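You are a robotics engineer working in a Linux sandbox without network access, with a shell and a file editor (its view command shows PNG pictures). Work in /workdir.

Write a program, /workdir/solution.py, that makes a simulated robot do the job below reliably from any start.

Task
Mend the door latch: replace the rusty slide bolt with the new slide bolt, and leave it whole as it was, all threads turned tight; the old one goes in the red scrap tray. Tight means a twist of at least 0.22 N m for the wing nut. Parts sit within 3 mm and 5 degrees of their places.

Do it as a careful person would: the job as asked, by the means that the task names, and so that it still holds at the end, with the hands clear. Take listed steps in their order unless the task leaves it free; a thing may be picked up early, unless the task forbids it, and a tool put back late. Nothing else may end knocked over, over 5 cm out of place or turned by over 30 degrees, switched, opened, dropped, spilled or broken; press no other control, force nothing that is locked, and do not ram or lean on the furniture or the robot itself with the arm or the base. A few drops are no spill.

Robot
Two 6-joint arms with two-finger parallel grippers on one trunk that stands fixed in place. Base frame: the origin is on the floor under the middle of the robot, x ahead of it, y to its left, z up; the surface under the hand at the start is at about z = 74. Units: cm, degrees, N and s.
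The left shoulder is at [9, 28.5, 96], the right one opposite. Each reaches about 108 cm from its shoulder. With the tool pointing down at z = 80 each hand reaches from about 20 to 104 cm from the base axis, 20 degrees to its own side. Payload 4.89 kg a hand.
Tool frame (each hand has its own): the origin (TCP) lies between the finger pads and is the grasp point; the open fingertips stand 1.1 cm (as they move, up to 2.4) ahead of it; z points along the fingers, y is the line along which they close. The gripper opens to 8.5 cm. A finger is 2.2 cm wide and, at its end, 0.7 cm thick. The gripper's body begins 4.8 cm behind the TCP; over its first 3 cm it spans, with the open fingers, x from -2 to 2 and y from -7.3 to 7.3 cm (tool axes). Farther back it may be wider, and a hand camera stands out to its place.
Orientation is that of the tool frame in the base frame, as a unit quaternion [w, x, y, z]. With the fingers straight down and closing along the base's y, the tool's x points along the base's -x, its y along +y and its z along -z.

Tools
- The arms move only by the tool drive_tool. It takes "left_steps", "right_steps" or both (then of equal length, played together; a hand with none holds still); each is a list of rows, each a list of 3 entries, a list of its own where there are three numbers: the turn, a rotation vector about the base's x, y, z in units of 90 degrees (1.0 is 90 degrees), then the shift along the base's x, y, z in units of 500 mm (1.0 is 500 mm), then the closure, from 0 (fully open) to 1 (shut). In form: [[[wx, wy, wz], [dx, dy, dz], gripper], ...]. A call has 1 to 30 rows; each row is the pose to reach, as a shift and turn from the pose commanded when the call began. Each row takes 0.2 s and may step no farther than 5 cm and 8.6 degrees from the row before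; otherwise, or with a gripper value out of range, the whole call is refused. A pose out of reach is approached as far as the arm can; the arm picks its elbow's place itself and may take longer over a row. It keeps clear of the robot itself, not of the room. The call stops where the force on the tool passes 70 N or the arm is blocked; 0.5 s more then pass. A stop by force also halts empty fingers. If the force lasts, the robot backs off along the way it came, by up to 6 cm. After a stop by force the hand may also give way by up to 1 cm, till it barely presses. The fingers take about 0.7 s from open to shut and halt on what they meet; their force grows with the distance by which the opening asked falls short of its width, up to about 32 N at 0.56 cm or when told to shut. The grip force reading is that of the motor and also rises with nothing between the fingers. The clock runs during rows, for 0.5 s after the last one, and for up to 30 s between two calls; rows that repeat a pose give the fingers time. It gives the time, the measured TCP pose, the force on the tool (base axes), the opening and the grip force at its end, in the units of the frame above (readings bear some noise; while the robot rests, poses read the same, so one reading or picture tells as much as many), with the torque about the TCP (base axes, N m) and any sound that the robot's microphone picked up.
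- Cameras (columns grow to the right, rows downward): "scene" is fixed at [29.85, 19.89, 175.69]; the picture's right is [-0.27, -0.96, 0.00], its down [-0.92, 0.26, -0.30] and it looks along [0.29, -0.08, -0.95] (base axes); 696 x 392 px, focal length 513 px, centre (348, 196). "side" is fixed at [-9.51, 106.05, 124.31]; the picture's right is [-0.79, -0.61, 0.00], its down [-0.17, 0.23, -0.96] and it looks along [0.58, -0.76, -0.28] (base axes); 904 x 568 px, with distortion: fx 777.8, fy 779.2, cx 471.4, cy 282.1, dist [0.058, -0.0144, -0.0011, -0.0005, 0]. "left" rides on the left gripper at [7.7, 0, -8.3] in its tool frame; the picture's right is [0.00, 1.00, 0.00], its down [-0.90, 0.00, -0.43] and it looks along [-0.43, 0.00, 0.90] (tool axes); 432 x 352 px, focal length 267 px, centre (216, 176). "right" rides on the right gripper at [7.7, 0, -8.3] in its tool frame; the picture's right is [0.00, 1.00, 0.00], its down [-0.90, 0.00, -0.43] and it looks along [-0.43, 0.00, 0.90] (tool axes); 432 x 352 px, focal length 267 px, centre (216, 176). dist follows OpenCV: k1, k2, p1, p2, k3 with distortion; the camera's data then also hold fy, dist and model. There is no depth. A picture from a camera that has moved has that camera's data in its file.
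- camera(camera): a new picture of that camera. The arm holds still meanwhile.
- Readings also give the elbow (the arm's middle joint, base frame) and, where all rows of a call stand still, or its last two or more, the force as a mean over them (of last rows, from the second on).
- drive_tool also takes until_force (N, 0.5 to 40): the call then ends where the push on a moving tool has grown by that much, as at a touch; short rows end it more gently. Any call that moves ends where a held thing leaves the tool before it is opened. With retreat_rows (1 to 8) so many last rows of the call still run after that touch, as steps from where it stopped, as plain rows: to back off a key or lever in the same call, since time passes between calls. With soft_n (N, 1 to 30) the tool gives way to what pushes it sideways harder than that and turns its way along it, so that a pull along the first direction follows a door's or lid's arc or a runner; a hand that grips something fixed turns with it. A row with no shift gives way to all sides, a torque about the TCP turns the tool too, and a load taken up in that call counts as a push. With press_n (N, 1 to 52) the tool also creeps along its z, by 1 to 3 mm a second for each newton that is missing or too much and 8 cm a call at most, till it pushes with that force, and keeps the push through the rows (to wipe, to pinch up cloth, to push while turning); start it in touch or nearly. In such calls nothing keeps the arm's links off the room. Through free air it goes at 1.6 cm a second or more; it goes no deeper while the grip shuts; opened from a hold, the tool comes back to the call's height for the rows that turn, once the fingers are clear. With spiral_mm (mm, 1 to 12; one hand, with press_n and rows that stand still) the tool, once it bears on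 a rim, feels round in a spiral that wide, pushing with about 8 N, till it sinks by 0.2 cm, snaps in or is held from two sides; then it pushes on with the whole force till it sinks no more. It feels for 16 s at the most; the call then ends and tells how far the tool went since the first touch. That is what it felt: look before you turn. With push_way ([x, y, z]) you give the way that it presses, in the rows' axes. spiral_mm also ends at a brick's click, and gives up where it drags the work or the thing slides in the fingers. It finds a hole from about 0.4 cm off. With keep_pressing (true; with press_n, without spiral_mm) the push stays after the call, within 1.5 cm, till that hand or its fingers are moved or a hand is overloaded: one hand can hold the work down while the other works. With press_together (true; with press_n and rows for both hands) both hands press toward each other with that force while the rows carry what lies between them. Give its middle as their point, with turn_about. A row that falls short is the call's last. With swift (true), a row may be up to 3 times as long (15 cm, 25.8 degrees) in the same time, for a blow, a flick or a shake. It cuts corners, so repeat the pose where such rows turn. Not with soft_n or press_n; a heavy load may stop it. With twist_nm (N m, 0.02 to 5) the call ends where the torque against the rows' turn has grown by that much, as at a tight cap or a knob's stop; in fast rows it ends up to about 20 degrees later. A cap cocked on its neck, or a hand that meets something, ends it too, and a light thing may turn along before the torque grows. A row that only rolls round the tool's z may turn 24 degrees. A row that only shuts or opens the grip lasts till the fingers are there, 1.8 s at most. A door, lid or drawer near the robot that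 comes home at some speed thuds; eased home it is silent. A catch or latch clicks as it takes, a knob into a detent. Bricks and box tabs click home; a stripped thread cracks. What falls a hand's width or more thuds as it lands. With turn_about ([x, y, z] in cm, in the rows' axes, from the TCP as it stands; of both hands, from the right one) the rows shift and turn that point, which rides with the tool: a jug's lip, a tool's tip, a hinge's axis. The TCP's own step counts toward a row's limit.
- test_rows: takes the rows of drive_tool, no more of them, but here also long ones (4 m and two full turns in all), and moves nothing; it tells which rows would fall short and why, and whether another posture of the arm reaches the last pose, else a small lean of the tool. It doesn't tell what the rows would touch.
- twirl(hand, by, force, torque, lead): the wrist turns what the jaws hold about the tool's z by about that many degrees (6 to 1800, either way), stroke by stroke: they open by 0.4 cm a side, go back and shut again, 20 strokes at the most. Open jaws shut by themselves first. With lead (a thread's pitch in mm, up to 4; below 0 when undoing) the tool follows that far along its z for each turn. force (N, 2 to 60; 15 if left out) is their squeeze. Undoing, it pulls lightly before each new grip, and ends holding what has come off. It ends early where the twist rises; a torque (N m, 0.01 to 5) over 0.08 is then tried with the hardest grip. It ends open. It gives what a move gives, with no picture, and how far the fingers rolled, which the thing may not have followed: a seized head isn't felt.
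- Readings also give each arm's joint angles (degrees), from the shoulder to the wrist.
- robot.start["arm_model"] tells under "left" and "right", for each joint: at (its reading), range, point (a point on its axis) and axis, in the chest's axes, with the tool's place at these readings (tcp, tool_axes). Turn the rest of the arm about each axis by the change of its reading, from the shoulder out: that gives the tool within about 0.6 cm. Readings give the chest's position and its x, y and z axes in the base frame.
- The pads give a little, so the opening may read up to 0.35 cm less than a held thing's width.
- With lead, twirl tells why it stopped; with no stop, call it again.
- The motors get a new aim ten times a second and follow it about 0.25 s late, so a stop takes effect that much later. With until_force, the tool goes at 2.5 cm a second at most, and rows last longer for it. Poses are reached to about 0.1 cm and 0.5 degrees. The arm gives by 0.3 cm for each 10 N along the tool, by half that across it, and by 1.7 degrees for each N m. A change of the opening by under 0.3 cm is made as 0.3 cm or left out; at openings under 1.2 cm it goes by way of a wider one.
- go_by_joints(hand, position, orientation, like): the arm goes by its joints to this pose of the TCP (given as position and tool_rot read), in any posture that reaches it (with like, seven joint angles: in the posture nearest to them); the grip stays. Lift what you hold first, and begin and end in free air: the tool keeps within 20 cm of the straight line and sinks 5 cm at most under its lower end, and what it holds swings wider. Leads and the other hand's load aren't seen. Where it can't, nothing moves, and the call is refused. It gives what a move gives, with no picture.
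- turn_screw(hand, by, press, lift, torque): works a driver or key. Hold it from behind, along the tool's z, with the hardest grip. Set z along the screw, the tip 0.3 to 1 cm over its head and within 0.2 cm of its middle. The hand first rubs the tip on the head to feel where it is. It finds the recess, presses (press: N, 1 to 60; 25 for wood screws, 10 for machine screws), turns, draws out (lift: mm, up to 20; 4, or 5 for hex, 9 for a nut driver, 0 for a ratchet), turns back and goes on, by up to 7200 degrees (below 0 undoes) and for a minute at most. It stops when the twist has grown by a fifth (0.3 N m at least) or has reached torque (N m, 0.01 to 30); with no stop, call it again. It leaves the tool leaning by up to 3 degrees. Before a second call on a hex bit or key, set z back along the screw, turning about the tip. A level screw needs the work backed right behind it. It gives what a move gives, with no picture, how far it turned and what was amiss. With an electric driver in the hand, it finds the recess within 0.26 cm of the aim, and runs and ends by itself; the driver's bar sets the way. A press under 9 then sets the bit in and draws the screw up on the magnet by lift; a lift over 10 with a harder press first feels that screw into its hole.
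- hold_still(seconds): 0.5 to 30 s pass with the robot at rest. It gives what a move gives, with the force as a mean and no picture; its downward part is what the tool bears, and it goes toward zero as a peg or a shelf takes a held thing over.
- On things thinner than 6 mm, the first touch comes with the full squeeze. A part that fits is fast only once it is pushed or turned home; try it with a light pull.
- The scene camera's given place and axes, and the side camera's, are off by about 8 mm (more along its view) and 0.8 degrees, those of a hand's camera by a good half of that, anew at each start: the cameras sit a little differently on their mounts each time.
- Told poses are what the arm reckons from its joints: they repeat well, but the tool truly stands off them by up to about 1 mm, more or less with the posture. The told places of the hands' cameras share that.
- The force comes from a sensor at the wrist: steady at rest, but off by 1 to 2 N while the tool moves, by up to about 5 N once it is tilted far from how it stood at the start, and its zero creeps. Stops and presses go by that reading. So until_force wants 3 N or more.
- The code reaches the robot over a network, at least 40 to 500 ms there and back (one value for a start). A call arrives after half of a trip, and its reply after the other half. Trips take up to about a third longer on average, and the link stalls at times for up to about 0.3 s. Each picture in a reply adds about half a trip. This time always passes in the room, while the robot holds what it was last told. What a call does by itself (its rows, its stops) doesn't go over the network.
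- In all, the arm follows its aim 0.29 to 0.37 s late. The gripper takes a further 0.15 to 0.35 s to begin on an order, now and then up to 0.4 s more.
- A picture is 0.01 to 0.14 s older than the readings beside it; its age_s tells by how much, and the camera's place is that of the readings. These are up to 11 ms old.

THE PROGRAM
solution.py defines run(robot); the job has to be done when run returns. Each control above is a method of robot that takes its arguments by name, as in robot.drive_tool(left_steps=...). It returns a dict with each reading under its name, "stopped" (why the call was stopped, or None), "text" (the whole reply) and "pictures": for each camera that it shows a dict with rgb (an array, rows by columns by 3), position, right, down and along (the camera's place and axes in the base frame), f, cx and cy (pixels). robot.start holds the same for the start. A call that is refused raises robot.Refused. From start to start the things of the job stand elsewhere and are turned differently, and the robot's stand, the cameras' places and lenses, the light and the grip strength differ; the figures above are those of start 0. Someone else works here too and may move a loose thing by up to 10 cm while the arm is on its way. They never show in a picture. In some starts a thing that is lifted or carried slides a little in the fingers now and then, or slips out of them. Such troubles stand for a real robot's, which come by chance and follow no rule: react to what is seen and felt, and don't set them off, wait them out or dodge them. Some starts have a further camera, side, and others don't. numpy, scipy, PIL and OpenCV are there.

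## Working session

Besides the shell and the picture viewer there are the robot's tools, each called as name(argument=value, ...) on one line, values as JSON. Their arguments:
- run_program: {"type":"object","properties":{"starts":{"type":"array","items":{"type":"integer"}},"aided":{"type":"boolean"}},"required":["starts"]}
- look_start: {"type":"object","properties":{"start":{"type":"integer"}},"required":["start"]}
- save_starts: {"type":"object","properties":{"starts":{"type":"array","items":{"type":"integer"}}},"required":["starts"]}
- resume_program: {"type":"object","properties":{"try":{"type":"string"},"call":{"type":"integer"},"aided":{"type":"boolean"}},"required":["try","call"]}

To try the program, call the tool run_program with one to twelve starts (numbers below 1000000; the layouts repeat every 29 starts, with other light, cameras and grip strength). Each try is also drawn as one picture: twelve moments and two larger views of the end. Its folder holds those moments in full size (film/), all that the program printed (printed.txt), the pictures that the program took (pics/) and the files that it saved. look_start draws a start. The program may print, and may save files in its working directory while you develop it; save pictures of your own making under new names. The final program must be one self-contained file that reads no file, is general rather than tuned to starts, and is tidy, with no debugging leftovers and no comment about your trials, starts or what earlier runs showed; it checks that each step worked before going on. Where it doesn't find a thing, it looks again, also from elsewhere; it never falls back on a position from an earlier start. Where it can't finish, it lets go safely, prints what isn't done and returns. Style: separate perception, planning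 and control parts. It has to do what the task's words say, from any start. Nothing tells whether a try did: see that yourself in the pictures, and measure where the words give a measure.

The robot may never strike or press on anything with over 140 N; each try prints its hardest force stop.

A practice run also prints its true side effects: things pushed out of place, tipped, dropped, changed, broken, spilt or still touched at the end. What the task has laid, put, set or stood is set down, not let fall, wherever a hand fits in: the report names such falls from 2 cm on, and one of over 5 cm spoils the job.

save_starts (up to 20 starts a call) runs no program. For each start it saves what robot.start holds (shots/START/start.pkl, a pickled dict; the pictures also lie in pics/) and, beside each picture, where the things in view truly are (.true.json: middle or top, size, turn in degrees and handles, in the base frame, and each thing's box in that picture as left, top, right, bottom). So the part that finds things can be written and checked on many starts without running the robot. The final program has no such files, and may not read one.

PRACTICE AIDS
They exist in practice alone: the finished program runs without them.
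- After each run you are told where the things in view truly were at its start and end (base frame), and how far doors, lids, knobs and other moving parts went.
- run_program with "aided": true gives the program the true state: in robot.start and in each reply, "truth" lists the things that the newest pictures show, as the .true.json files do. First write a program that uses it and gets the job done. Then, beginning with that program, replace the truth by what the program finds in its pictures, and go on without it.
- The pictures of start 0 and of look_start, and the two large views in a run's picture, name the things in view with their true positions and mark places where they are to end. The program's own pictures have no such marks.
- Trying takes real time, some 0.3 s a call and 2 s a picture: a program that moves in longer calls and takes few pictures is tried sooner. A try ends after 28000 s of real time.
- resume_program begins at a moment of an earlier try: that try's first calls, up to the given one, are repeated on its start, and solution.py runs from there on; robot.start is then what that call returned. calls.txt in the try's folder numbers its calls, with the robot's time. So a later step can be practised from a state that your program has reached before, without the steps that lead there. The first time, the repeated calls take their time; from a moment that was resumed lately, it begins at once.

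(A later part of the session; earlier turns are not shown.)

run_program(starts=[500,501,502,503,504,505,506,507,508,509,510,511], aided=false)

```text
start 500: the program ran to its end; ended at 915 s after 492 calls; force stops 0; side effects: none; picture: runs/029_start500/film.png
truly, at the start (base frame, cm): new slide bolt middle [60.8, 23.2, 76.0], turned -167.0 degrees; latch cover middle [69.5, 5.0, 78.7], turned -90.0 degrees; wing nut middle [65.1, 5.0, 78.8], turned -90.0 degrees; wing nut middle [73.9, 5.0, 78.8], turned -90.0 degrees; rusty slide bolt middle [69.5, 5.8, 78.6], turned -90.0 degrees; red scrap tray top [70.5, -22.5, 74.4], turned -90.0 degrees; red scrap tray middle [70.5, -22.5, 75.5], turned -90.0 degrees; leaflet middle [97.6, 18.9, 87.3], turned -90.0 degrees
truly, at the end (base frame, cm): new slide bolt middle [69.4, 5.7, 78.6], turned -90.0 degrees; latch cover middle [69.4, 4.9, 78.7], turned -90.0 degrees; wing nut middle [65.1, 5.0, 78.8], turned -127.0 degrees; wing nut middle [73.9, 5.0, 78.8], turned -128.0 degrees; rusty slide bolt middle [70.5, -22.4, 76.4], turned 0.0 degrees; red scrap tray top [70.5, -22.5, 74.4], turned -90.0 degrees
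The latch is mended.

start 501: the program ran to its end; ended at 856 s after 483 calls; force stops 0; side effects: none; picture: runs/029_start501/film.png
truly, at the start (base frame, cm): new slide bolt middle [70.8, 34.4, 76.0], turned -8.0 degrees; latch cover middle [69.5, 5.0, 78.7], turned -90.0 degrees; wing nut middle [65.1, 5.0, 78.8], turned -90.0 degrees; wing nut middle [73.9, 5.0, 78.8], turned -90.0 degrees; rusty slide bolt middle [69.5, 5.8, 78.6], turned -90.0 degrees; red scrap tray top [70.5, -22.5, 74.4], turned -90.0 degrees; red scrap tray middle [70.5, -22.5, 75.5], turned -90.0 degrees
truly, at the end (base frame, cm): new slide bolt middle [69.6, 5.7, 78.6], turned -90.0 degrees; latch cover middle [69.5, 5.0, 78.7], turned -91.0 degrees; wing nut middle [65.1, 5.0, 78.8], turned -124.0 degrees; wing nut middle [73.9, 5.0, 78.8], turned 56.0 degrees; rusty slide bolt middle [70.7, -22.7, 76.4], turned 0.0 degrees; red scrap tray top [70.5, -22.5, 74.4], turned -90.0 degrees
The latch is mended.

start 502: the program ran to its end; ended at 1032 s after 490 calls; force stops 0; side effects: none; picture: runs/029_start502/film.png
truly, at the start (base frame, cm): new slide bolt middle [61.8, 21.7, 76.0], turned -106.0 degrees; latch cover middle [74.5, -5.0, 78.7], turned -90.0 degrees; wing nut middle [70.1, -5.0, 78.8], turned -90.0 degrees; wing nut middle [78.9, -5.0, 78.8], turned -90.0 degrees; rusty slide bolt middle [74.5, -4.2, 78.6], turned -90.0 degrees; red scrap tray top [75.5, -32.5, 74.4], turned -90.0 degrees; red scrap tray middle [75.5, -32.5, 75.5], turned -90.0 degrees
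truly, at the end (base frame, cm): new slide bolt middle [74.5, -4.2, 78.6], turned -90.0 degrees; latch cover middle [74.5, -5.0, 78.7], turned -90.0 degrees; wing nut middle [70.1, -5.0, 78.8], turned 54.0 degrees; wing nut middle [78.9, -5.0, 78.8], turned 53.0 degrees; rusty slide bolt middle [75.7, -32.4, 76.4], turned 0.0 degrees; red scrap tray top [75.5, -32.5, 74.4], turned -90.0 degrees
The latch is mended.

start 503: the program ran to its end; ended at 895 s after 503 calls; force stops 0; side effects: none; picture: runs/029_start503/film.png
truly, at the start (base frame, cm): new slide bolt middle [72.9, 17.5, 76.0], turned -8.0 degrees; latch cover middle [69.5, -5.0, 78.7], turned -90.0 degrees; wing nut middle [65.1, -5.0, 78.8], turned -90.0 degrees; wing nut middle [73.9, -5.0, 78.8], turned -90.0 degrees; rusty slide bolt middle [69.5, -4.2, 78.6], turned -90.0 degrees; red scrap tray top [70.5, -32.5, 74.4], turned -90.0 degrees; red scrap tray middle [70.5, -32.5, 75.5], turned -90.0 degrees
truly, at the end (base frame, cm): new slide bolt middle [69.6, -4.3, 78.6], turned -90.0 degrees; latch cover middle [69.5, -5.0, 78.7], turned -90.0 degrees; wing nut middle [65.1, -5.0, 78.8], turned -125.0 degrees; wing nut middle [73.9, -5.0, 78.8], turned 53.0 degrees; rusty slide bolt middle [70.4, -32.4, 76.4], turned 0.0 degrees; red scrap tray top [70.5, -32.5, 74.4], turned -90.0 degrees
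new bolt: it is no longer where it was
The latch is mended.

start 504: the program ran to its end; ended at 1049 s after 522 calls; force stops 0; side effects: none; picture: runs/029_start504/film.png
truly, at the start (base frame, cm): new slide bolt middle [67.6, 31.0, 76.0], turned 39.0 degrees; latch cover middle [79.5, 10.0, 78.7], turned -90.0 degrees; wing nut middle [75.1, 10.0, 78.8], turned -90.0 degrees; wing nut middle [83.9, 10.0, 78.8], turned -90.0 degrees; rusty slide bolt middle [79.5, 10.8, 78.6], turned -90.0 degrees; red scrap tray top [80.5, -17.5, 74.4], turned -90.0 degrees; red scrap tray middle [80.5, -17.5, 75.5], turned -90.0 degrees
truly, at the end (base frame, cm): new slide bolt middle [79.5, 10.8, 78.6], turned -90.0 degrees; latch cover middle [79.5, 10.0, 78.7], turned -90.0 degrees; wing nut middle [75.1, 10.0, 78.8], turned -125.0 degrees; wing nut middle [83.9, 10.0, 78.8], turned 54.0 degrees; rusty slide bolt middle [80.4, -17.3, 76.4], turned 0.0 degrees; red scrap tray top [80.5, -17.5, 74.4], turned -90.0 degrees
cover: it slipped in the fingers
The latch is mended.

start 505: the program ran to its end; ended at 981 s after 492 calls; force stops 0; side effects: none; picture: runs/029_start505/film.png
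truly, at the start (base frame, cm): new slide bolt middle [47.7, 21.7, 76.0], turned -151.0 degrees; latch cover middle [64.5, 0.0, 78.7], turned -90.0 degrees; wing nut middle [60.1, 0.0, 78.8], turned -90.0 degrees; wing nut middle [68.9, 0.0, 78.8], turned -90.0 degrees; rusty slide bolt middle [64.5, 0.8, 78.6], turned -90.0 degrees; red scrap tray top [65.5, -27.5, 74.4], turned -90.0 degrees; red scrap tray middle [65.5, -27.5, 75.5], turned -90.0 degrees
truly, at the end (base frame, cm): new slide bolt middle [64.5, 0.8, 78.6], turned -90.0 degrees; latch cover middle [64.5, -0.1, 78.7], turned -90.0 degrees; wing nut middle [60.1, 0.0, 78.8], turned -123.0 degrees; wing nut middle [68.9, 0.0, 78.8], turned -129.0 degrees; rusty slide bolt middle [65.7, -27.4, 76.4], turned 0.0 degrees; red scrap tray top [65.5, -27.5, 74.4], turned -90.0 degrees; red scrap tray middle [65.5, -27.5, 75.5], turned -90.0 degrees
The latch is mended.

start 506: the program ran to its end; ended at 867 s after 489 calls; force stops 0; side effects: none; picture: runs/029_start506/film.png
truly, at the start (base frame, cm): new slide bolt middle [62.1, 26.6, 76.0], turned 144.0 degrees; latch cover middle [69.5, -5.0, 78.7], turned -90.0 degrees; wing nut middle [65.1, -5.0, 78.8], turned -90.0 degrees; wing nut middle [73.9, -5.0, 78.8], turned -90.0 degrees; rusty slide bolt middle [69.5, -4.2, 78.6], turned -90.0 degrees; red scrap tray top [70.5, -32.5, 74.4], turned -90.0 degrees; red scrap tray middle [70.5, -32.5, 75.5], turned -90.0 degrees; leaflet middle [92.0, 6.3, 87.3], turned -81.0 degrees
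truly, at the end (base frame, cm): new slide bolt middle [69.6, -4.3, 78.6], turned -90.0 degrees; latch cover middle [69.5, -4.9, 78.7], turned -90.0 degrees; wing nut middle [65.1, -5.0, 78.8], turned -126.0 degrees; wing nut middle [73.9, -5.0, 78.8], turned -125.0 degrees; rusty slide bolt middle [70.8, -32.4, 76.4], turned 0.0 degrees; red scrap tray top [70.5, -32.5, 74.4], turned -90.0 degrees
The latch is mended.

start 507: the program ran to its end; ended at 1062 s after 528 calls; force stops 0; side effects: none; picture: runs/029_start507/film.png
truly, at the start (base frame, cm): new slide bolt middle [66.8, 34.0, 76.0], turned -119.0 degrees; latch cover middle [64.5, -5.0, 78.7], turned -90.0 degrees; wing nut middle [60.1, -5.0, 78.8], turned -90.0 degrees; wing nut middle [68.9, -5.0, 78.8], turned -90.0 degrees; rusty slide bolt middle [64.5, -4.2, 78.6], turned -90.0 degrees; red scrap tray top [65.5, -32.5, 74.4], turned -90.0 degrees; red scrap tray middle [65.5, -32.5, 75.5], turned -90.0 degrees; leaflet middle [89.4, -1.9, 87.3], turned -88.0 degrees
truly, at the end (base frame, cm): new slide bolt middle [64.5, -4.3, 78.6], turned -90.0 degrees; latch cover middle [64.5, -5.1, 78.7], turned -90.0 degrees; wing nut middle [60.1, -5.0, 78.8], turned -127.0 degrees; wing nut middle [68.9, -5.0, 78.8], turned -129.0 degrees; rusty slide bolt middle [65.3, -32.3, 76.4], turned 0.0 degrees; red scrap tray top [65.5, -32.5, 74.4], turned -90.0 degrees; red scrap tray middle [65.5, -32.5, 75.5], turned -90.0 degrees
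new bolt: it slipped in the fingers
The latch is mended.

start 508: the program ran to its end; ended at 1000 s after 510 calls; force stops 0; side effects: none; picture: runs/029_start508/film.png
truly, at the start (base frame, cm): new slide bolt middle [46.8, 9.2, 76.0], turned -40.0 degrees; latch cover middle [74.5, -10.0, 78.7], turned -90.0 degrees; wing nut middle [70.1, -10.0, 78.8], turned -90.0 degrees; wing nut middle [78.9, -10.0, 78.8], turned -90.0 degrees; rusty slide bolt middle [74.5, -9.2, 78.6], turned -90.0 degrees; red scrap tray top [75.5, -37.5, 74.4], turned -90.0 degrees; red scrap tray middle [75.5, -37.5, 75.5], turned -90.0 degrees
truly, at the end (base frame, cm): new slide bolt middle [74.5, -9.2, 78.6], turned -90.0 degrees; latch cover middle [74.5, -10.0, 78.7], turned -90.0 degrees; wing nut middle [70.1, -10.0, 78.8], turned 52.0 degrees; wing nut middle [78.9, -10.0, 78.8], turned -132.0 degrees; rusty slide bolt middle [75.8, -37.5, 76.4], turned 0.0 degrees; red scrap tray top [75.5, -37.5, 74.4], turned -90.0 degrees
The latch is mended.

start 509: the program ran to its end; ended at 1201 s after 545 calls; force stops 0; side effects: none; picture: runs/029_start509/film.png
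truly, at the start (base frame, cm): new slide bolt middle [69.7, 28.2, 76.0], turned 94.0 degrees; latch cover middle [79.5, 0.0, 78.7], turned -90.0 degrees; wing nut middle [75.1, 0.0, 78.8], turned -90.0 degrees; wing nut middle [83.9, 0.0, 78.8], turned -90.0 degrees; rusty slide bolt middle [79.5, 0.8, 78.6], turned -90.0 degrees; red scrap tray top [80.5, -27.5, 74.4], turned -90.0 degrees; red scrap tray middle [80.5, -27.5, 75.5], turned -90.0 degrees
truly, at the end (base frame, cm): new slide bolt middle [79.6, 0.8, 78.6], turned -90.0 degrees; latch cover middle [79.5, 0.1, 78.7], turned -90.0 degrees; wing nut middle [75.1, 0.0, 78.8], turned 57.0 degrees; wing nut middle [83.9, 0.0, 78.8], turned -126.0 degrees; rusty slide bolt middle [80.7, -27.4, 76.4], turned 0.0 degrees; red scrap tray top [80.5, -27.5, 74.4], turned -90.0 degrees
wing nut: it slipped in the fingers
wing nut: the fingers missed it
The latch is mended.

start 510: the program ran to its end; ended at 941 s after 501 calls; force stops 0; side effects: none; picture: runs/029_start510/film.png
truly, at the start (base frame, cm): new slide bolt middle [52.6, 33.3, 76.0], turned -110.0 degrees; latch cover middle [69.5, -5.0, 78.7], turned -90.0 degrees; wing nut middle [65.1, -5.0, 78.8], turned -90.0 degrees; wing nut middle [73.9, -5.0, 78.8], turned -90.0 degrees; rusty slide bolt middle [69.5, -4.2, 78.6], turned -90.0 degrees; red scrap tray top [70.5, -32.5, 74.4], turned -90.0 degrees; red scrap tray middle [70.5, -32.5, 75.5], turned -90.0 degrees; leaflet middle [94.7, 0.7, 87.3], turned -88.0 degrees
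truly, at the end (base frame, cm): new slide bolt middle [69.5, -4.3, 78.6], turned -90.0 degrees; latch cover middle [69.5, -4.9, 78.7], turned -90.0 degrees; wing nut middle [65.1, -5.0, 78.8], turned 54.0 degrees; wing nut middle [73.9, -5.0, 78.8], turned 53.0 degrees; rusty slide bolt middle [70.8, -32.3, 76.4], turned 0.0 degrees; red scrap tray top [70.5, -32.5, 74.4], turned -90.0 degrees
The latch is mended.

start 511: the program ran to its end; ended at 1037 s after 521 calls; force stops 0; side effects: none; picture: runs/029_start511/film.png
truly, at the start (base frame, cm): new slide bolt middle [60.7, 35.3, 76.0], turned -175.0 degrees; latch cover middle [64.5, 5.0, 78.7], turned -90.0 degrees; wing nut middle [60.1, 5.0, 78.8], turned -90.0 degrees; wing nut middle [68.9, 5.0, 78.8], turned -90.0 degrees; rusty slide bolt middle [64.5, 5.8, 78.6], turned -90.0 degrees; red scrap tray top [65.5, -22.5, 74.4], turned -90.0 degrees; red scrap tray middle [65.5, -22.5, 75.5], turned -90.0 degrees; leaflet middle [87.8, 8.9, 87.3], turned -96.0 degrees
truly, at the end (base frame, cm): new slide bolt middle [64.5, 5.8, 78.6], turned -90.0 degrees; latch cover middle [64.5, 5.0, 78.7], turned -90.0 degrees; wing nut middle [60.1, 5.0, 78.8], turned -127.0 degrees; wing nut middle [68.9, 5.0, 78.8], turned 52.0 degrees; rusty slide bolt middle [65.6, -22.7, 76.4], turned 0.0 degrees; red scrap tray top [65.5, -22.5, 74.4], turned -90.0 degrees
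The latch is mended.
```

View /workdir/runs/029_start509/film.png

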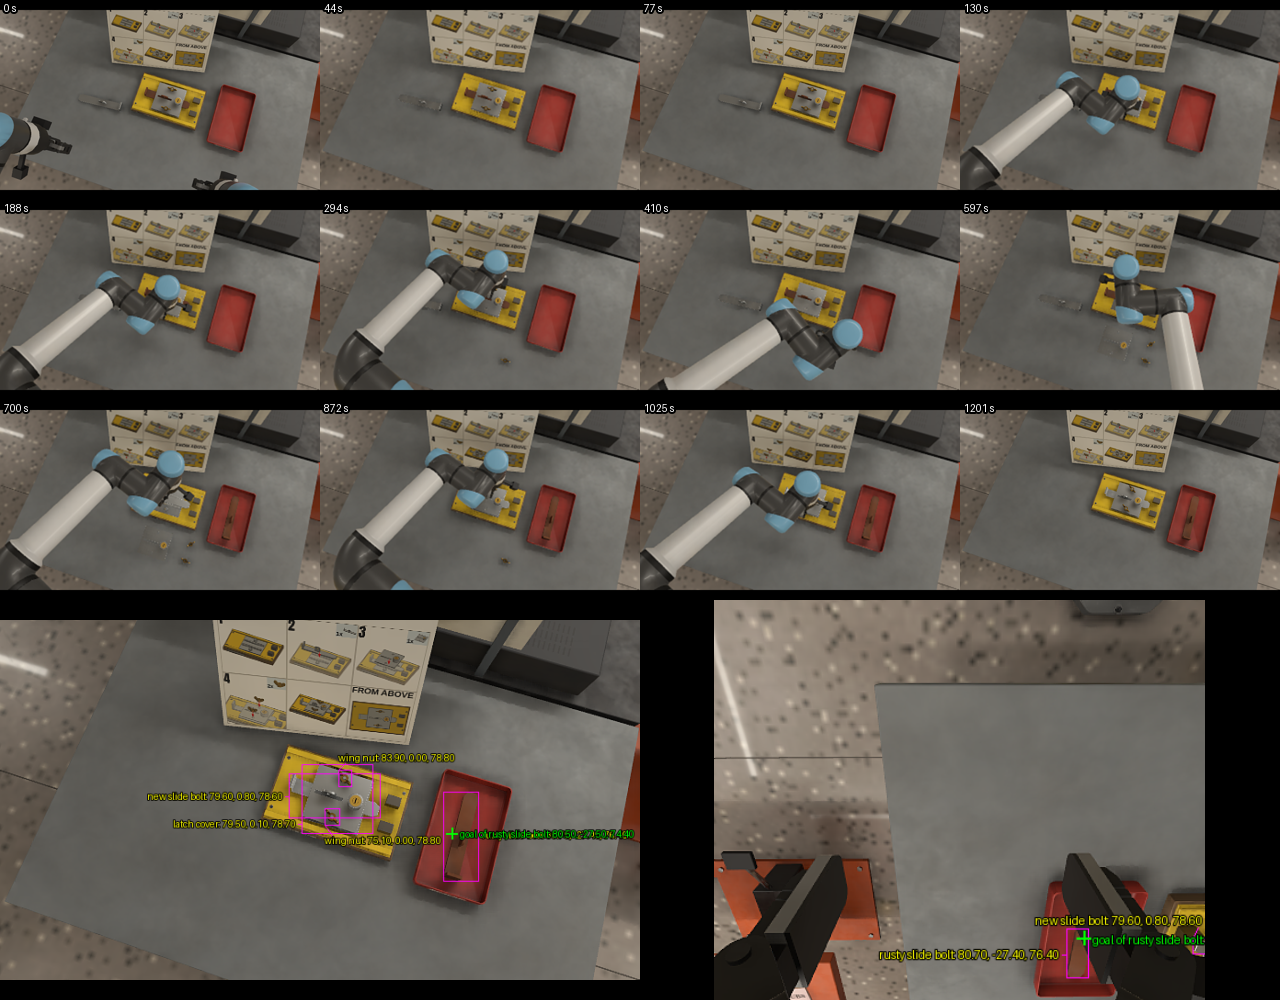

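```bash
cd /workdir && ls runs/029_start509 && head -20 runs/029_start509/calls.txt | cut -c1-220 && grep -n -i "twirl" runs/029_start509/calls.txt | cut -c1-260
```

```text
calls.txt
film
film.png
pics
printed.txt
solution.py
1 2.6 s drive_tool
2 5.6 s drive_tool
3 6.1 s camera
4 10.1 s test_rows
5 14.4 s drive_tool
6 14.9 s camera
7 16.0 s test_rows
8 17.7 s drive_tool
9 18.1 s camera
10 18.9 s test_rows
11 21.2 s drive_tool
12 21.6 s camera
13 22.4 s test_rows
14 25.1 s drive_tool
15 25.6 s camera
16 26.4 s test_rows
17 30.2 s drive_tool
18 30.7 s camera
19 31.5 s test_rows
20 33.6 s drive_tool
```

```bash
cd /workdir && sed -n '/^# The job/,$p' solution.py | head -420
```

```text
# The job
# ---------------------------------------------------------------------------

TRAVEL_HEIGHT = TABLE + 14.0
HIGH = TABLE + 31.0
NEAR_EDGE, FAR_EDGE, SIDE_EDGE = 30.0, 110.0, 58.0
HOVER = 4.0
NUT_GRIP = 2.72
CLEAR_OF_WINGS = 4.8
TIGHT = 0.45
ATTEMPTS = 20


class Failure(Exception):
    """The job can't go on."""


class Hands:
    """The two arms, of which one works while the other waits at the side."""

    def __init__(self, robot, kit):
        self.robot, self.kit = robot, kit
        self.arms = {side: Arm(robot, side) for side in ("left", "right")}
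        self.latch_for = {}
        self.arm = None

    def use(self, side):
        """Each arm has its own idea of the latch's place, since each reckons a little off."""
        if self.arm is not self.arms[side]:
            self.park()
            self.arm = self.arms[side]
            self.kit.board.pose = self.latch_for.get(side, self.kit.board.pose)
        return self.arm

    def use_for(self, y):
        return self.use("left" if y > -1.0 else "right")

    def park(self):
        if self.arm is not None:
            self.travel(pose(42, 50 if self.arm.side == "left" else -50, HIGH), WIDE)
            self.arm = None

    @property
    def front(self):
        board = self.kit.board.pose
        return np.inf if board is None else board[0, 3] + FRONT_OF_LEAFLET - 2

    def travel(self, goal, opening):
        """Bring the empty hand up, over and down to a pose."""
        arm = self.arm
        if arm.aim[2, 3] < TRAVEL_HEIGHT - 0.5:
            arm.move(raised(arm.aim, TRAVEL_HEIGHT - arm.aim[2, 3]))
        above = raised(goal, max(TRAVEL_HEIGHT - goal[2, 3], 0))
        arm.move(*route(arm.aim, above, self.front), goal, opening=opening)

    def look_from(self, x, y, z, yaw):
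        """A view from there, or from as near as the arm gets while clear of the leaflet."""
        shoulder = np.array([0.0, 40.0 if self.arm.side == "left" else -40.0])
        back = shoulder - (x, y)
        for step in range(0, 30, 2):
            spot = (x, y) + step * back / np.linalg.norm(back)
            goal = pose(*spot, np.clip(TRAVEL_HEIGHT + 2 * (spot[0] - self.front), z, HIGH), yaw)
            if self.arm.reaches(goal):
                break
        self.travel(goal, WIDE)
        return self.arm.look().blank_out(self.kit.leaflet)


class Finder:
    """Moves the cameras about to find the things."""

    def __init__(self, hands):
        self.hands, self.kit = hands, hands.kit

    def hints(self, thing, centre, radius):
        """Where the scene camera suggests that a thing lies, likeliest first."""
        self.hands.park()
        picture = self.hands.robot.camera(camera="scene")["pictures"]["scene"]
        area = rectangle(NEAR_EDGE, min(self.hands.front + 26, FAR_EDGE), -SIDE_EDGE, SIDE_EDGE)
        views = [View(picture).confine(ring(area, TABLE))]
        for known in (self.kit.leaflet, self.kit.tray, self.kit.board):
            views[0].blank_out(known)
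        others = self.kit.besides(thing)
        places = [fit(views, thing, start, others, FLAT, (4, 3, 2))
                  for start in search(views, thing, others, centre, radius, 0.6, keep=60)]
        places.sort(key=lambda place: -support(views, thing, place, others)
                    - 0.3 * colour_share(views, thing, place))
        return [place for k, place in enumerate(places)
                if all(distance(place, better) > 6 for better in places[:k])][:4]

    def survey(self):
        """Find the latch, the tray and the new bolt, and learn how the hands' cameras sit."""
        hands, kit = self.hands, self.kit
        for side in hands.arms:
            hands.use(side)
        hints = self.hints(kit.shut_latch, (65, 0), 35)
        grid = [pose(x, y) for x in (70, 50) for y in (0, 20, -20)]
        if not any(self.measure_latch(guess) for guess in hints + grid):
            raise Failure("the latch was not found")
        for thing in (kit.tray, kit.new_bolt):
            self.locate(thing, self.hints(thing, kit.board.pose[:2, 3] - (5, 0), 50))

    def measure_latch(self, guess):
        """Fit the latch's place and each hand camera's mount to views from several sides.

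        The latch looks much the same when turned end for end, so each view weighs that anew.
        """
        hands, kit, latch = self.hands, self.kit, self.kit.shut_latch
        x, y = guess[:2, 3]
        hands.use_for(y)
        overviews = [hands.look_from(x - 4, y, HIGH, 0)]
        starts = search(overviews, latch, (), (x, y), 14, 0.3, keep=4)
        _, place = best_fit(overviews, latch, starts, (), FLAT)
        if place is None or colour_share(overviews, latch, place) < 0.5:
            return False
        kit.board.pose = place
        for side in sorted(hands.arms, key=lambda side: side != hands.arm.side):
            mount, views = hands.use(side).mount, []
            mount.error, mount.clarity = np.eye(4), 1.0
            x, y = place[:2, 3]
            for dx, dy, dz, yaw in ((0, 0, 12, 0), (0, 0, 12, -40), (0, 0, 0, -90), (-2, -6, 0, 0),
                                    (-2, 6, 0, 0), (0, 0, 0, 90)):
                views.append(hands.look_from(x + dx, y + dy, TRAVEL_HEIGHT + dz, yaw))
                place = max(place, place @ pose(yaw=180), key=lambda p: support(views, latch, p))
                place = fit(views, latch, place, (), FLAT, (14, 10, 7, 5, 3, 2), mount=mount)
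            scores = [support([view], latch, place) for view in views]
            if np.mean(scores) < LIKELY or min(scores) < 0.65 * max(scores):
                kit.board.pose, hands.latch_for = None, {}
                return False
            kit.board.pose = hands.latch_for[side] = place
            mount.clarity = min(np.mean(scores) / CRISP, 1)
            overviews.append(views[0])
        kit.cover.pose = place @ pose(z=COVER_SEAT)
        kit.old_bolt.pose = place @ pose(0, BOLT_Y, BOLT_SEAT)
        for nut, side in zip(kit.nuts, (-1, 1)):
            nut.pose = place @ pose(side * STUD_OFFSET, 0, NUT_SEAT)
        kit.leaflet.pose = leaflet_pose(overviews, kit)
        return True

    def locate(self, thing, hints=None):
        """Measure a thing's pose: where it should be, and failing that all over the table."""
        for guess in [thing.pose] if hints is None else hints:
            if self.confirm(thing, guess):
                return
        last = (self.kit.board.pose if thing.pose is None else thing.pose)[:2, 3]
        grid = patch((-26, -12, 2), range(-42, 43, 14), 0)[:, :2] + self.kit.board.pose[:2, 3]
        for centre in sorted([last, *grid], key=lambda point: np.linalg.norm(point - last)):
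            self.hands.use_for(centre[1])
            views = [self.hands.look_from(*centre, TABLE + 24, yaw) for yaw in (-45, 45)]
            found = recognise(views, thing, self.kit, centre)
            if found is not None and self.confirm(thing, found):
                return
        raise Failure(f"the {thing.name} was not found")

    def confirm(self, thing, guess):
        """Look at a guessed pose from two sides; follow the thing if it lies farther off."""
        hands, kit = self.hands, self.kit
        for _ in range(3):
            x, y, _ = transform(guess, thing.shape.middle)
            if hands.arm is None or not hands.arm.reaches(pose(x - 6, y, TRAVEL_HEIGHT)):
                hands.use_for(y)
            height = max(TRAVEL_HEIGHT, TABLE + 1.4 * thing.shape.radius)
            across = wrapped(yaw_of(guess), 180)
            views = [hands.look_from(x, y, height, yaw)
                     for yaw in (across - np.copysign(75, across), across)]
            found = recognise(views, thing, kit, (x, y), guess)
            if found is None:
                return False
            thing.pose = found
            if distance(found, guess) < 3 and abs(wrapped(yaw_of(found) - across, 180)) < 25:
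                self.check_latch(views)
                return True
            guess = found
        return True

    def check_latch(self, views):
        """Correct the latch's place for the arm's present posture, if the views show it well."""
        board = self.kit.board
        if np.hypot(*(self.hands.arm.hand - board.pose)[:2, 3]) < 8:
            others = self.kit.besides(board)
            score, place = best_fit(views, board, [self.hands.latch_for[self.hands.arm.side]],
                                    others, SLIGHT, (4, 3, 2))
            if score > LIKELY:
                board.pose = place


class Wrench:
    """Turns a wing nut on its stud by half turns, with the fingers on its hub."""

    def __init__(self, arm, stud, height):
        self.arm, self.stud, self.height = arm, stud, height

    def hand_at(self, yaw):
        return pose(*self.stud.pose[:2, 3], TABLE + self.height + NUT_GRIP, yaw)

    def grip_again(self, yaw):
        """Let go, roll to that yaw and grip the hub."""
        arm = self.arm
        level = self.hand_at(yaw_of(arm.aim))
        rolls = spread([level, self.hand_at(yaw)], 1, 23)
        stopped = arm.drive(([arm.aim, level], CLEAR_OF_WINGS), (rolls, CLEAR_OF_WINGS),
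                            (rolls[-1:] * 2, SHUT))
        if stopped or not 1.3 < arm.width < 2.3:
            raise Setback(stopped or "the wing nut is not between the fingers")

    def turn(self, yaw, step=23, **limits):
        """Turn the gripped nut to that yaw.  Tells whether the turn was stopped."""
        arm = self.arm
        start = yaw_of(arm.aim)
        rolls = spread([arm.aim, arm.aim @ pose(yaw=yaw - start)], 1, step)
        stopped = arm.drive((rolls, SHUT), **limits)
        risen = (yaw_of(arm.aim) - start) / 360 * THREAD_PITCH
        self.height = np.clip(self.height + risen, NUT_SEAT, THREAD_START + 0.1)
        return stopped is not None

    def wind_back(self):
        """Grip the nut again, with as long a clockwise turn ahead as the wrist allows."""
        yaw = yaw_of(self.arm.aim)
        self.grip_again(yaw + 180 if yaw + 180 < MOST_YAW else yaw)

    def turn_in(self, angle):
        if yaw_of(self.arm.aim) - angle < -98:
            self.wind_back()
        self.turn(yaw_of(self.arm.aim) - angle)

    def on_thread(self):
        """Whether the gripped nut stays on under a light pull; if not, it is lifted off."""
        before = self.arm.aim
        stays = self.arm.feel(raised(before, 0.7), 4, 0.1)
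        if stays:
            self.arm.drive(([before], SHUT))
        return stays

    def undo(self):
        """Unscrew the gripped nut; it ends in the fingers, off its thread."""
        if self.height > THREAD_START - 0.15:
            self.turn_in(40)  # A nut that has barely caught the thread jams when turned back.
        for _ in range(24):
            self.turn(90)
            if self.height > THREAD_START - 0.01 and not self.on_thread():
                return
            self.grip_again(-90)
        raise Setback("the wing nut does not come off")

    def start(self, held):
        """Catch the thread with the held nut, which rests on it.  Tells whether it caught."""
        arm = self.arm
        axis = pose(*(arm.aim @ held)[:3, 3], yaw_of(arm.aim))
        pressed = raised(axis, -0.12)
        frames = spread([axis, pressed, pose(*pressed[:3, 3], -90)], 1)
        arm.drive(([frame @ inverse(axis) @ arm.aim for frame in frames], SHUT), twist_nm=0.3)
        return self.on_thread()

    def do_up(self):
        """Screw the started nut down and tighten it.  Tells whether it got tight."""
        for _ in range(20):
            self.wind_back()
            near_seat = self.height < NUT_SEAT + 0.2
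            if self.turn(-90, 8 if near_seat else 23, twist_nm=0.2) and self.tighten():
                return True
        return False

    def tighten(self):
        """Turn on in small steps till the twist stays high enough, or turns out to be low."""
        arm = self.arm
        for _ in range(80):
            self.turn_in(3)
            twists = [arm.twist]
            while len(twists) < 3 and np.mean(twists) > TIGHT:
                arm.set_opening(SHUT)
                twists.append(arm.twist)
            if np.mean(twists) > TIGHT:
                return True
            if yaw_of(arm.aim) < -90 and abs(arm.twist) < 0.1:
                return False
        return False


class Job:
    """Takes the latch apart and puts it together again, checking each step."""

    def __init__(self, robot):
        self.kit = kit = Kit()
        self.hands = Hands(robot, kit)
        self.finder = Finder(self.hands)
        self.studs = [Stud(kit, nut, side) for nut, side in zip(kit.nuts, (-1, 1))]
        self.wishes = {kit.nuts[0]: (-22, -14), kit.nuts[1]: (-15, -14), kit.cover: (-19, 0),
                       kit.old_bolt: (-20, -20), kit.new_bolt: (-20, 20)}
        self.held, self.held_width = None, 0.0

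    def steps(self):
        return [("finding the things", self.finder.survey),
                ("taking off the wing nuts", self.take_off_nuts),
                ("taking off the cover", self.take_off_cover),
                ("putting the rusty bolt in the tray", self.scrap_old_bolt),
                ("laying in the new bolt", self.lay_in_new_bolt),
                ("putting on the cover", self.put_on_cover),
                ("tightening the wing nuts", self.put_on_nuts),
                ("checking the new bolt's place", self.set_new_bolt)]

    def take_off_nuts(self):
        for nut in self.kit.nuts:
            self.bring(self.spot(nut))

    def take_off_cover(self):
        self.bring(self.spot(self.kit.cover))

    def scrap_old_bolt(self):
        self.finder.locate(self.kit.old_bolt)
        self.bring(Scrap(self.kit, self.kit.old_bolt))

    def lay_in_new_bolt(self):
        self.bring(Seat(self.kit, self.kit.new_bolt, pose(0, BOLT_Y, BOLT_SEAT)))

    def put_on_cover(self):
        self.bring(Seat(self.kit, self.kit.cover, pose(z=COVER_SEAT)))

    def put_on_nuts(self):
        for stud in reversed(self.studs):
            self.bring(stud)

    def set_new_bolt(self):
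        """The covered bolt is free to slide, so the work since may have shifted it."""
        seat = Seat(self.kit, self.kit.new_bolt, pose(0, BOLT_Y, BOLT_SEAT), (0.25, 0.12, 0.25))
        self.bring(seat, self.slide)

    def spot(self, thing, shunned=()):
        return Spot(self.kit, thing, self.wishes[thing], shunned)

    def bring(self, place, means=None):
        """Bring a thing to a place, from wherever it is or falls, till it is seen there."""
        thing = place.thing
        for attempt in range(ATTEMPTS + 1):
            try:
                self.use_arm_for(place)
                if place.anchor is self.kit.tray:
                    self.finder.locate(place.anchor)
                self.finder.locate(thing)
                if place.holds():
                    return
                if attempt < ATTEMPTS:
                    self.use_arm_for(place)
                    (means or self.transfer)(place)
            except Setback as setback:
                print(f"{thing.name}: {setback}")
            self.let_go()
        raise Failure(f"the {thing.name} did not get to its place")

    def use_arm_for(self, place):
        y = place.anchor.pose[1, 3]
        if place.thing is self.kit.new_bolt or place.thing is self.kit.old_bolt:
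            y = (y + place.thing.middle[1]) / 2
        self.hands.use_for(y)

    def plan(self, place, arms, grasp_in_use=None):
        """The first of the arms that reaches far enough, with its grasp and offset; or None."""
        ways = list(itertools.islice(transfers(place, grasp_in_use), 20))
        for arm, (grasp, offset, hands) in itertools.product(arms, ways):
            if all(arm.reaches(raised(hand, HOVER)) for hand in hands):
                return arm, grasp, offset
        return None

    def transfer(self, place):
        """One go at it.  A thing that can't go straight there is first laid on the table."""
        thing, hands = place.thing, self.hands
        arms = sorted(hands.arms.values(), key=lambda arm: arm is not hands.arm)
        way = None if place.exact and tilt_of(thing.pose) > 5 else self.plan(place, arms)
        if way is None:
            place = self.spot(thing)
            way = self.plan(place, arms)
        if way is None:
            self.drag_clear(thing)
            return
        arm, grasp, offset = way
        hands.use(arm.side)
        self.pick(thing, grasp)
        shunned = []
        while not self.put(place, grasp, offset):
            if isinstance(place, Spot):
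                shunned.append(offset[:3, 3])
            place = self.spot(thing, shunned)
            way = self.plan(place, [arm], grasp)
            if way is None or len(shunned) > 2:
                raise Setback("there is no room to set it down")
            offset = way[2]

    def slide(self, seat):
        """Push or pull the covered bolt along its channel to its seat."""
        arm = self.hands.arm
        self.pick(seat.thing, tab_grasp())
        self.held = None
        x, y, _ = (seat.pose - seat.thing.pose)[:3, 3]
        arm.feel(nudged(arm.aim, (x, y, 0)), 14, 0.2)

    def drag_clear(self, thing):
        """Draw a thing that can't be gripped where it lies a little way into the open."""
        arm, hands = self.hands.arm, dragging_hands(self.kit, thing)
        if hands is None or thing.on_stud:
            raise Setback("there is no way to grip it")
        start, goal = hands
        thing.drags.append(thing.middle + (goal - start)[:3, 3])
        self.hands.travel(raised(start, HOVER), SHUT)
        if arm.feel(raised(start, -0.5), 3, 0.2):
            goal[2, 3] = arm.aim[2, 3]
            poses = [arm.aim] * 8 + spread([arm.aim, goal], 0.2)
            arm.drive((poses, SHUT), press_n=6, until_force=14)
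        arm.move(raised(arm.hand, HOVER))

    def pick(self, thing, grasp):
        """Grip a thing, and unscrew it if it is a nut on a stud."""
        arm, others = self.hands.arm, self.kit.besides(thing)
        self.hands.travel(thing.pose @ grasp.hand @ pose(z=HOVER), grasp.opening)
        play = (0.3, 0.3, 1e-4, 1e-4, 1e-4, 3)
        score, seen = best_fit([arm.look()], thing, [thing.pose], others, play, (5, 3, 2))
        if score < LIKELY - 0.1 or distance(seen, thing.pose) > 0.5:
            raise Setback("it is no longer where it was")
        thing.pose = seen

        hand, wrench = thing.pose @ grasp.hand, None
        if thing.on_stud:
```

run_program(starts=[512,513,514,515,516,517,518,519,520,521,522,523], aided=false)

```text
start 512: the program ran to its end; ended at 922 s after 497 calls; force stops 0; side effects: none; picture: runs/030_start512/film.png
truly, at the start (base frame, cm): new slide bolt middle [90.7, 35.3, 76.0], turned -41.0 degrees; latch cover middle [74.5, 5.0, 78.7], turned -90.0 degrees; wing nut middle [70.1, 5.0, 78.8], turned -90.0 degrees; wing nut middle [78.9, 5.0, 78.8], turned -90.0 degrees; rusty slide bolt middle [74.5, 5.8, 78.6], turned -90.0 degrees; red scrap tray top [75.5, -22.5, 74.4], turned -90.0 degrees; red scrap tray middle [75.5, -22.5, 75.5], turned -90.0 degrees
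truly, at the end (base frame, cm): new slide bolt middle [74.6, 5.7, 78.6], turned -90.0 degrees; latch cover middle [74.5, 4.9, 78.7], turned -90.0 degrees; wing nut middle [70.1, 5.0, 78.8], turned -123.0 degrees; wing nut middle [78.9, 5.0, 78.8], turned 53.0 degrees; rusty slide bolt middle [75.7, -22.4, 76.4], turned 0.0 degrees; red scrap tray top [75.5, -22.5, 74.4], turned -90.0 degrees
The latch is mended.

start 513: the program ran to its end; ended at 921 s after 517 calls; force stops 0; side effects: none; picture: runs/030_start513/film.png
truly, at the start (base frame, cm): new slide bolt middle [53.4, 28.0, 76.0], turned 31.0 degrees; latch cover middle [64.5, 5.0, 78.7], turned -90.0 degrees; wing nut middle [60.1, 5.0, 78.8], turned -90.0 degrees; wing nut middle [68.9, 5.0, 78.8], turned -90.0 degrees; rusty slide bolt middle [64.5, 5.8, 78.6], turned -90.0 degrees; red scrap tray top [65.5, -22.5, 74.4], turned -90.0 degrees; red scrap tray middle [65.5, -22.5, 75.5], turned -90.0 degrees; leaflet middle [90.6, 15.6, 87.3], turned -92.0 degrees
truly, at the end (base frame, cm): new slide bolt middle [64.5, 5.8, 78.6], turned -90.0 degrees; latch cover middle [64.5, 5.0, 78.7], turned -90.0 degrees; wing nut middle [60.1, 5.0, 78.8], turned 52.0 degrees; wing nut middle [68.9, 5.0, 78.8], turned 53.0 degrees; rusty slide bolt middle [65.8, -22.4, 76.4], turned 0.0 degrees; red scrap tray top [65.5, -22.5, 74.4], turned -90.0 degrees
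wing nut: it slipped in the fingers
The latch is mended.

start 514: the program ran to its end; ended at 947 s after 520 calls; force stops 0; side effects: none; picture: runs/030_start514/film.png
truly, at the start (base frame, cm): new slide bolt middle [37.0, 25.8, 76.0], turned -24.0 degrees; latch cover middle [64.5, 10.0, 78.7], turned -90.0 degrees; wing nut middle [60.1, 10.0, 78.8], turned -90.0 degrees; wing nut middle [68.9, 10.0, 78.8], turned -90.0 degrees; rusty slide bolt middle [64.5, 10.8, 78.6], turned -90.0 degrees; red scrap tray top [65.5, -17.5, 74.4], turned -90.0 degrees; red scrap tray middle [65.5, -17.5, 75.5], turned -90.0 degrees; leaflet middle [87.0, 15.6, 87.3], turned -80.0 degrees
truly, at the end (base frame, cm): new slide bolt middle [64.5, 10.7, 78.6], turned -90.0 degrees; latch cover middle [64.5, 9.9, 78.7], turned -90.0 degrees; wing nut middle [60.1, 10.0, 78.8], turned -127.0 degrees; wing nut middle [68.9, 10.0, 78.8], turned 54.0 degrees; rusty slide bolt middle [65.8, -17.3, 76.4], turned 0.0 degrees; red scrap tray top [65.5, -17.5, 74.4], turned -90.0 degrees
wing nut: it is no longer where it was
The latch is mended.

start 515: the program ran to its end; ended at 1037 s after 506 calls; force stops 0; side effects: none; picture: runs/030_start515/film.png
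truly, at the start (base frame, cm): new slide bolt middle [73.2, 24.5, 76.0], turned 176.0 degrees; latch cover middle [64.5, -5.0, 78.7], turned -90.0 degrees; wing nut middle [60.1, -5.0, 78.8], turned -90.0 degrees; wing nut middle [68.9, -5.0, 78.8], turned -90.0 degrees; rusty slide bolt middle [64.5, -4.2, 78.6], turned -90.0 degrees; red scrap tray top [65.5, -32.5, 74.4], turned -90.0 degrees; red scrap tray middle [65.5, -32.5, 75.5], turned -90.0 degrees; leaflet middle [90.6, -7.2, 87.3], turned -89.0 degrees
truly, at the end (base frame, cm): new slide bolt middle [64.5, -4.3, 78.6], turned -90.0 degrees; latch cover middle [64.5, -5.0, 78.7], turned -90.0 degrees; wing nut middle [60.1, -5.0, 78.8], turned -126.0 degrees; wing nut middle [68.9, -5.0, 78.8], turned -126.0 degrees; rusty slide bolt middle [65.8, -32.6, 76.4], turned 1.0 degrees; red scrap tray top [65.5, -32.5, 74.4], turned -90.0 degrees; red scrap tray middle [65.5, -32.5, 75.5], turned -90.0 degrees
The latch is mended.

start 516: the program ran to its end; ended at 1048 s after 484 calls; force stops 0; side effects: none; picture: runs/030_start516/film.png
truly, at the start (base frame, cm): new slide bolt middle [54.0, 26.0, 76.0], turned 80.0 degrees; latch cover middle [69.5, 0.0, 78.7], turned -90.0 degrees; wing nut middle [65.1, 0.0, 78.8], turned -90.0 degrees; wing nut middle [73.9, 0.0, 78.8], turned -90.0 degrees; rusty slide bolt middle [69.5, 0.8, 78.6], turned -90.0 degrees; red scrap tray top [70.5, -27.5, 74.4], turned -90.0 degrees; red scrap tray middle [70.5, -27.5, 75.5], turned -90.0 degrees; leaflet middle [92.3, 8.3, 87.3], turned -86.0 degrees
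truly, at the end (base frame, cm): new slide bolt middle [69.5, 0.7, 78.6], turned -90.0 degrees; latch cover middle [69.5, 0.0, 78.7], turned -90.0 degrees; wing nut middle [65.1, 0.0, 78.8], turned 54.0 degrees; wing nut middle [73.9, 0.0, 78.8], turned 53.0 degrees; rusty slide bolt middle [70.5, -27.4, 76.4], turned 0.0 degrees; red scrap tray top [70.5, -27.5, 74.4], turned -90.0 degrees
The latch is mended.

start 517: the program ran to its end; ended at 1090 s after 558 calls; force stops 0; side effects: none; picture: runs/030_start517/film.png
truly, at the start (base frame, cm): new slide bolt middle [55.9, 21.3, 76.0], turned 38.0 degrees; latch cover middle [74.5, 0.0, 78.7], turned -90.0 degrees; wing nut middle [70.1, 0.0, 78.8], turned -90.0 degrees; wing nut middle [78.9, 0.0, 78.8], turned -90.0 degrees; rusty slide bolt middle [74.5, 0.8, 78.6], turned -90.0 degrees; red scrap tray top [75.5, -27.5, 74.4], turned -90.0 degrees; red scrap tray middle [75.5, -27.5, 75.5], turned -90.0 degrees
truly, at the end (base frame, cm): new slide bolt middle [74.5, 0.7, 78.6], turned -90.0 degrees; latch cover middle [74.5, 0.0, 78.7], turned -90.0 degrees; wing nut middle [70.1, 0.0, 78.8], turned -127.0 degrees; wing nut middle [78.9, 0.0, 78.8], turned -126.0 degrees; rusty slide bolt middle [75.8, -27.7, 76.4], turned 0.0 degrees; red scrap tray top [75.5, -27.5, 74.4], turned -90.0 degrees
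cover: it slipped in the fingers
wing nut: it is no longer where it was
wing nut: it slipped in the fingers
The latch is mended.

start 518: the program ran to its end; ended at 1011 s after 489 calls; force stops 0; side effects: none; picture: runs/030_start518/film.png
truly, at the start (base frame, cm): new slide bolt middle [69.6, 39.6, 76.0], turned 30.0 degrees; latch cover middle [74.5, 0.0, 78.7], turned -90.0 degrees; wing nut middle [70.1, 0.0, 78.8], turned -90.0 degrees; wing nut middle [78.9, 0.0, 78.8], turned -90.0 degrees; rusty slide bolt middle [74.5, 0.8, 78.6], turned -90.0 degrees; red scrap tray top [75.5, -27.5, 74.4], turned -90.0 degrees; red scrap tray middle [75.5, -27.5, 75.5], turned -90.0 degrees; leaflet middle [97.4, 5.9, 87.3], turned -78.0 degrees
truly, at the end (base frame, cm): new slide bolt middle [74.6, 0.7, 78.6], turned -90.0 degrees; latch cover middle [74.5, 0.0, 78.7], turned -90.0 degrees; wing nut middle [70.1, 0.0, 78.8], turned 53.0 degrees; wing nut middle [78.9, 0.0, 78.8], turned 54.0 degrees; rusty slide bolt middle [75.4, -27.4, 76.4], turned 0.0 degrees; red scrap tray top [75.5, -27.5, 74.4], turned -90.0 degrees
The latch is mended.

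start 519: the program ran to its end; ended at 1010 s after 505 calls; force stops 0; side effects: none; picture: runs/030_start519/film.png
truly, at the start (base frame, cm): new slide bolt middle [62.9, 37.9, 76.0], turned -137.0 degrees; latch cover middle [69.5, 10.0, 78.7], turned -90.0 degrees; wing nut middle [65.1, 10.0, 78.8], turned -90.0 degrees; wing nut middle [73.9, 10.0, 78.8], turned -90.0 degrees; rusty slide bolt middle [69.5, 10.8, 78.6], turned -90.0 degrees; red scrap tray top [70.5, -17.5, 74.4], turned -90.0 degrees; red scrap tray middle [70.5, -17.5, 75.5], turned -90.0 degrees
truly, at the end (base frame, cm): new slide bolt middle [69.6, 10.7, 78.6], turned -90.0 degrees; latch cover middle [69.5, 10.0, 78.7], turned -90.0 degrees; wing nut middle [65.1, 10.0, 78.8], turned -128.0 degrees; wing nut middle [73.9, 10.0, 78.8], turned -124.0 degrees; rusty slide bolt middle [70.4, -17.4, 76.4], turned 0.0 degrees; red scrap tray top [70.5, -17.5, 74.4], turned -90.0 degrees
wing nut: it is no longer where it was
The latch is mended.

start 520: the program ran to its end; ended at 957 s after 502 calls; force stops 0; side effects: none; picture: runs/030_start520/film.png
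truly, at the start (base frame, cm): new slide bolt middle [54.6, 16.6, 76.0], turned -159.0 degrees; latch cover middle [69.5, -5.0, 78.7], turned -90.0 degrees; wing nut middle [65.1, -5.0, 78.8], turned -90.0 degrees; wing nut middle [73.9, -5.0, 78.8], turned -90.0 degrees; rusty slide bolt middle [69.5, -4.2, 78.6], turned -90.0 degrees; red scrap tray top [70.5, -32.5, 74.4], turned -90.0 degrees; red scrap tray middle [70.5, -32.5, 75.5], turned -90.0 degrees; leaflet middle [92.3, 0.6, 87.3], turned -76.0 degrees
truly, at the end (base frame, cm): new slide bolt middle [69.5, -4.3, 78.6], turned -90.0 degrees; latch cover middle [69.5, -5.1, 78.7], turned -90.0 degrees; wing nut middle [65.1, -5.0, 78.8], turned 55.0 degrees; wing nut middle [73.9, -5.0, 78.8], turned 51.0 degrees; rusty slide bolt middle [70.8, -32.4, 76.4], turned 0.0 degrees; red scrap tray top [70.5, -32.5, 74.4], turned -90.0 degrees
wing nut: it is no longer where it was
The latch is mended.

start 521: the program ran to its end; ended at 904 s after 490 calls; force stops 0; side effects: none; picture: runs/030_start521/film.png
truly, at the start (base frame, cm): new slide bolt middle [48.4, 12.9, 76.0], turned -138.0 degrees; latch cover middle [64.5, -5.0, 78.7], turned -90.0 degrees; wing nut middle [60.1, -5.0, 78.8], turned -90.0 degrees; wing nut middle [68.9, -5.0, 78.8], turned -90.0 degrees; rusty slide bolt middle [64.5, -4.2, 78.6], turned -90.0 degrees; red scrap tray top [65.5, -32.5, 74.4], turned -90.0 degrees; red scrap tray middle [65.5, -32.5, 75.5], turned -90.0 degrees
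truly, at the end (base frame, cm): new slide bolt middle [64.6, -4.2, 78.6], turned -90.0 degrees; latch cover middle [64.5, -5.0, 78.7], turned -90.0 degrees; wing nut middle [60.1, -5.0, 78.8], turned -126.0 degrees; wing nut middle [68.9, -5.0, 78.8], turned 53.0 degrees; rusty slide bolt middle [65.3, -32.3, 76.4], turned 0.0 degrees; red scrap tray top [65.5, -32.5, 74.4], turned -90.0 degrees; red scrap tray middle [65.5, -32.5, 75.5], turned -90.0 degrees
The latch is mended.

start 522: the program ran to its end; ended at 947 s after 512 calls; force stops 0; side effects: none; picture: runs/030_start522/film.png
truly, at the start (base frame, cm): new slide bolt middle [57.8, 30.5, 76.0], turned -159.0 degrees; latch cover middle [69.5, 10.0, 78.7], turned -90.0 degrees; wing nut middle [65.1, 10.0, 78.8], turned -90.0 degrees; wing nut middle [73.9, 10.0, 78.8], turned -90.0 degrees; rusty slide bolt middle [69.5, 10.8, 78.6], turned -90.0 degrees; red scrap tray top [70.5, -17.5, 74.4], turned -90.0 degrees; red scrap tray middle [70.5, -17.5, 75.5], turned -90.0 degrees; leaflet middle [92.7, 14.9, 87.3], turned -93.0 degrees
truly, at the end (base frame, cm): new slide bolt middle [69.5, 10.8, 78.6], turned -90.0 degrees; latch cover middle [69.4, 10.0, 78.7], turned -90.0 degrees; wing nut middle [65.1, 10.0, 78.8], turned 56.0 degrees; wing nut middle [73.9, 10.0, 78.8], turned 55.0 degrees; rusty slide bolt middle [70.4, -17.3, 76.4], turned 0.0 degrees; red scrap tray top [70.5, -17.5, 74.4], turned -90.0 degrees
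The latch is mended.

start 523: the program ran to its end; ended at 1052 s after 485 calls; force stops 0; side effects: none; picture: runs/030_start523/film.png
truly, at the start (base frame, cm): new slide bolt middle [73.1, 25.3, 76.0], turned -78.0 degrees; latch cover middle [74.5, -5.0, 78.7], turned -90.0 degrees; wing nut middle [70.1, -5.0, 78.8], turned -90.0 degrees; wing nut middle [78.9, -5.0, 78.8], turned -90.0 degrees; rusty slide bolt middle [74.5, -4.2, 78.6], turned -90.0 degrees; red scrap tray top [75.5, -32.5, 74.4], turned -90.0 degrees; red scrap tray middle [75.5, -32.5, 75.5], turned -90.0 degrees
truly, at the end (base frame, cm): new slide bolt middle [74.5, -4.3, 78.6], turned -90.0 degrees; latch cover middle [74.5, -5.0, 78.7], turned -90.0 degrees; wing nut middle [70.1, -5.0, 78.8], turned 53.0 degrees; wing nut middle [78.9, -5.0, 78.8], turned 52.0 degrees; rusty slide bolt middle [75.8, -32.4, 76.4], turned 0.0 degrees; red scrap tray top [75.5, -32.5, 74.4], turned -90.0 degrees
The latch is mended.
```

```bash
cd /workdir && cmp solution.py runs/030_start523/solution.py && cmp solution.py runs/029_start500/solution.py && echo same && ls runs | tail -3
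```

```text
same
030_start521
030_start522
030_start523
```

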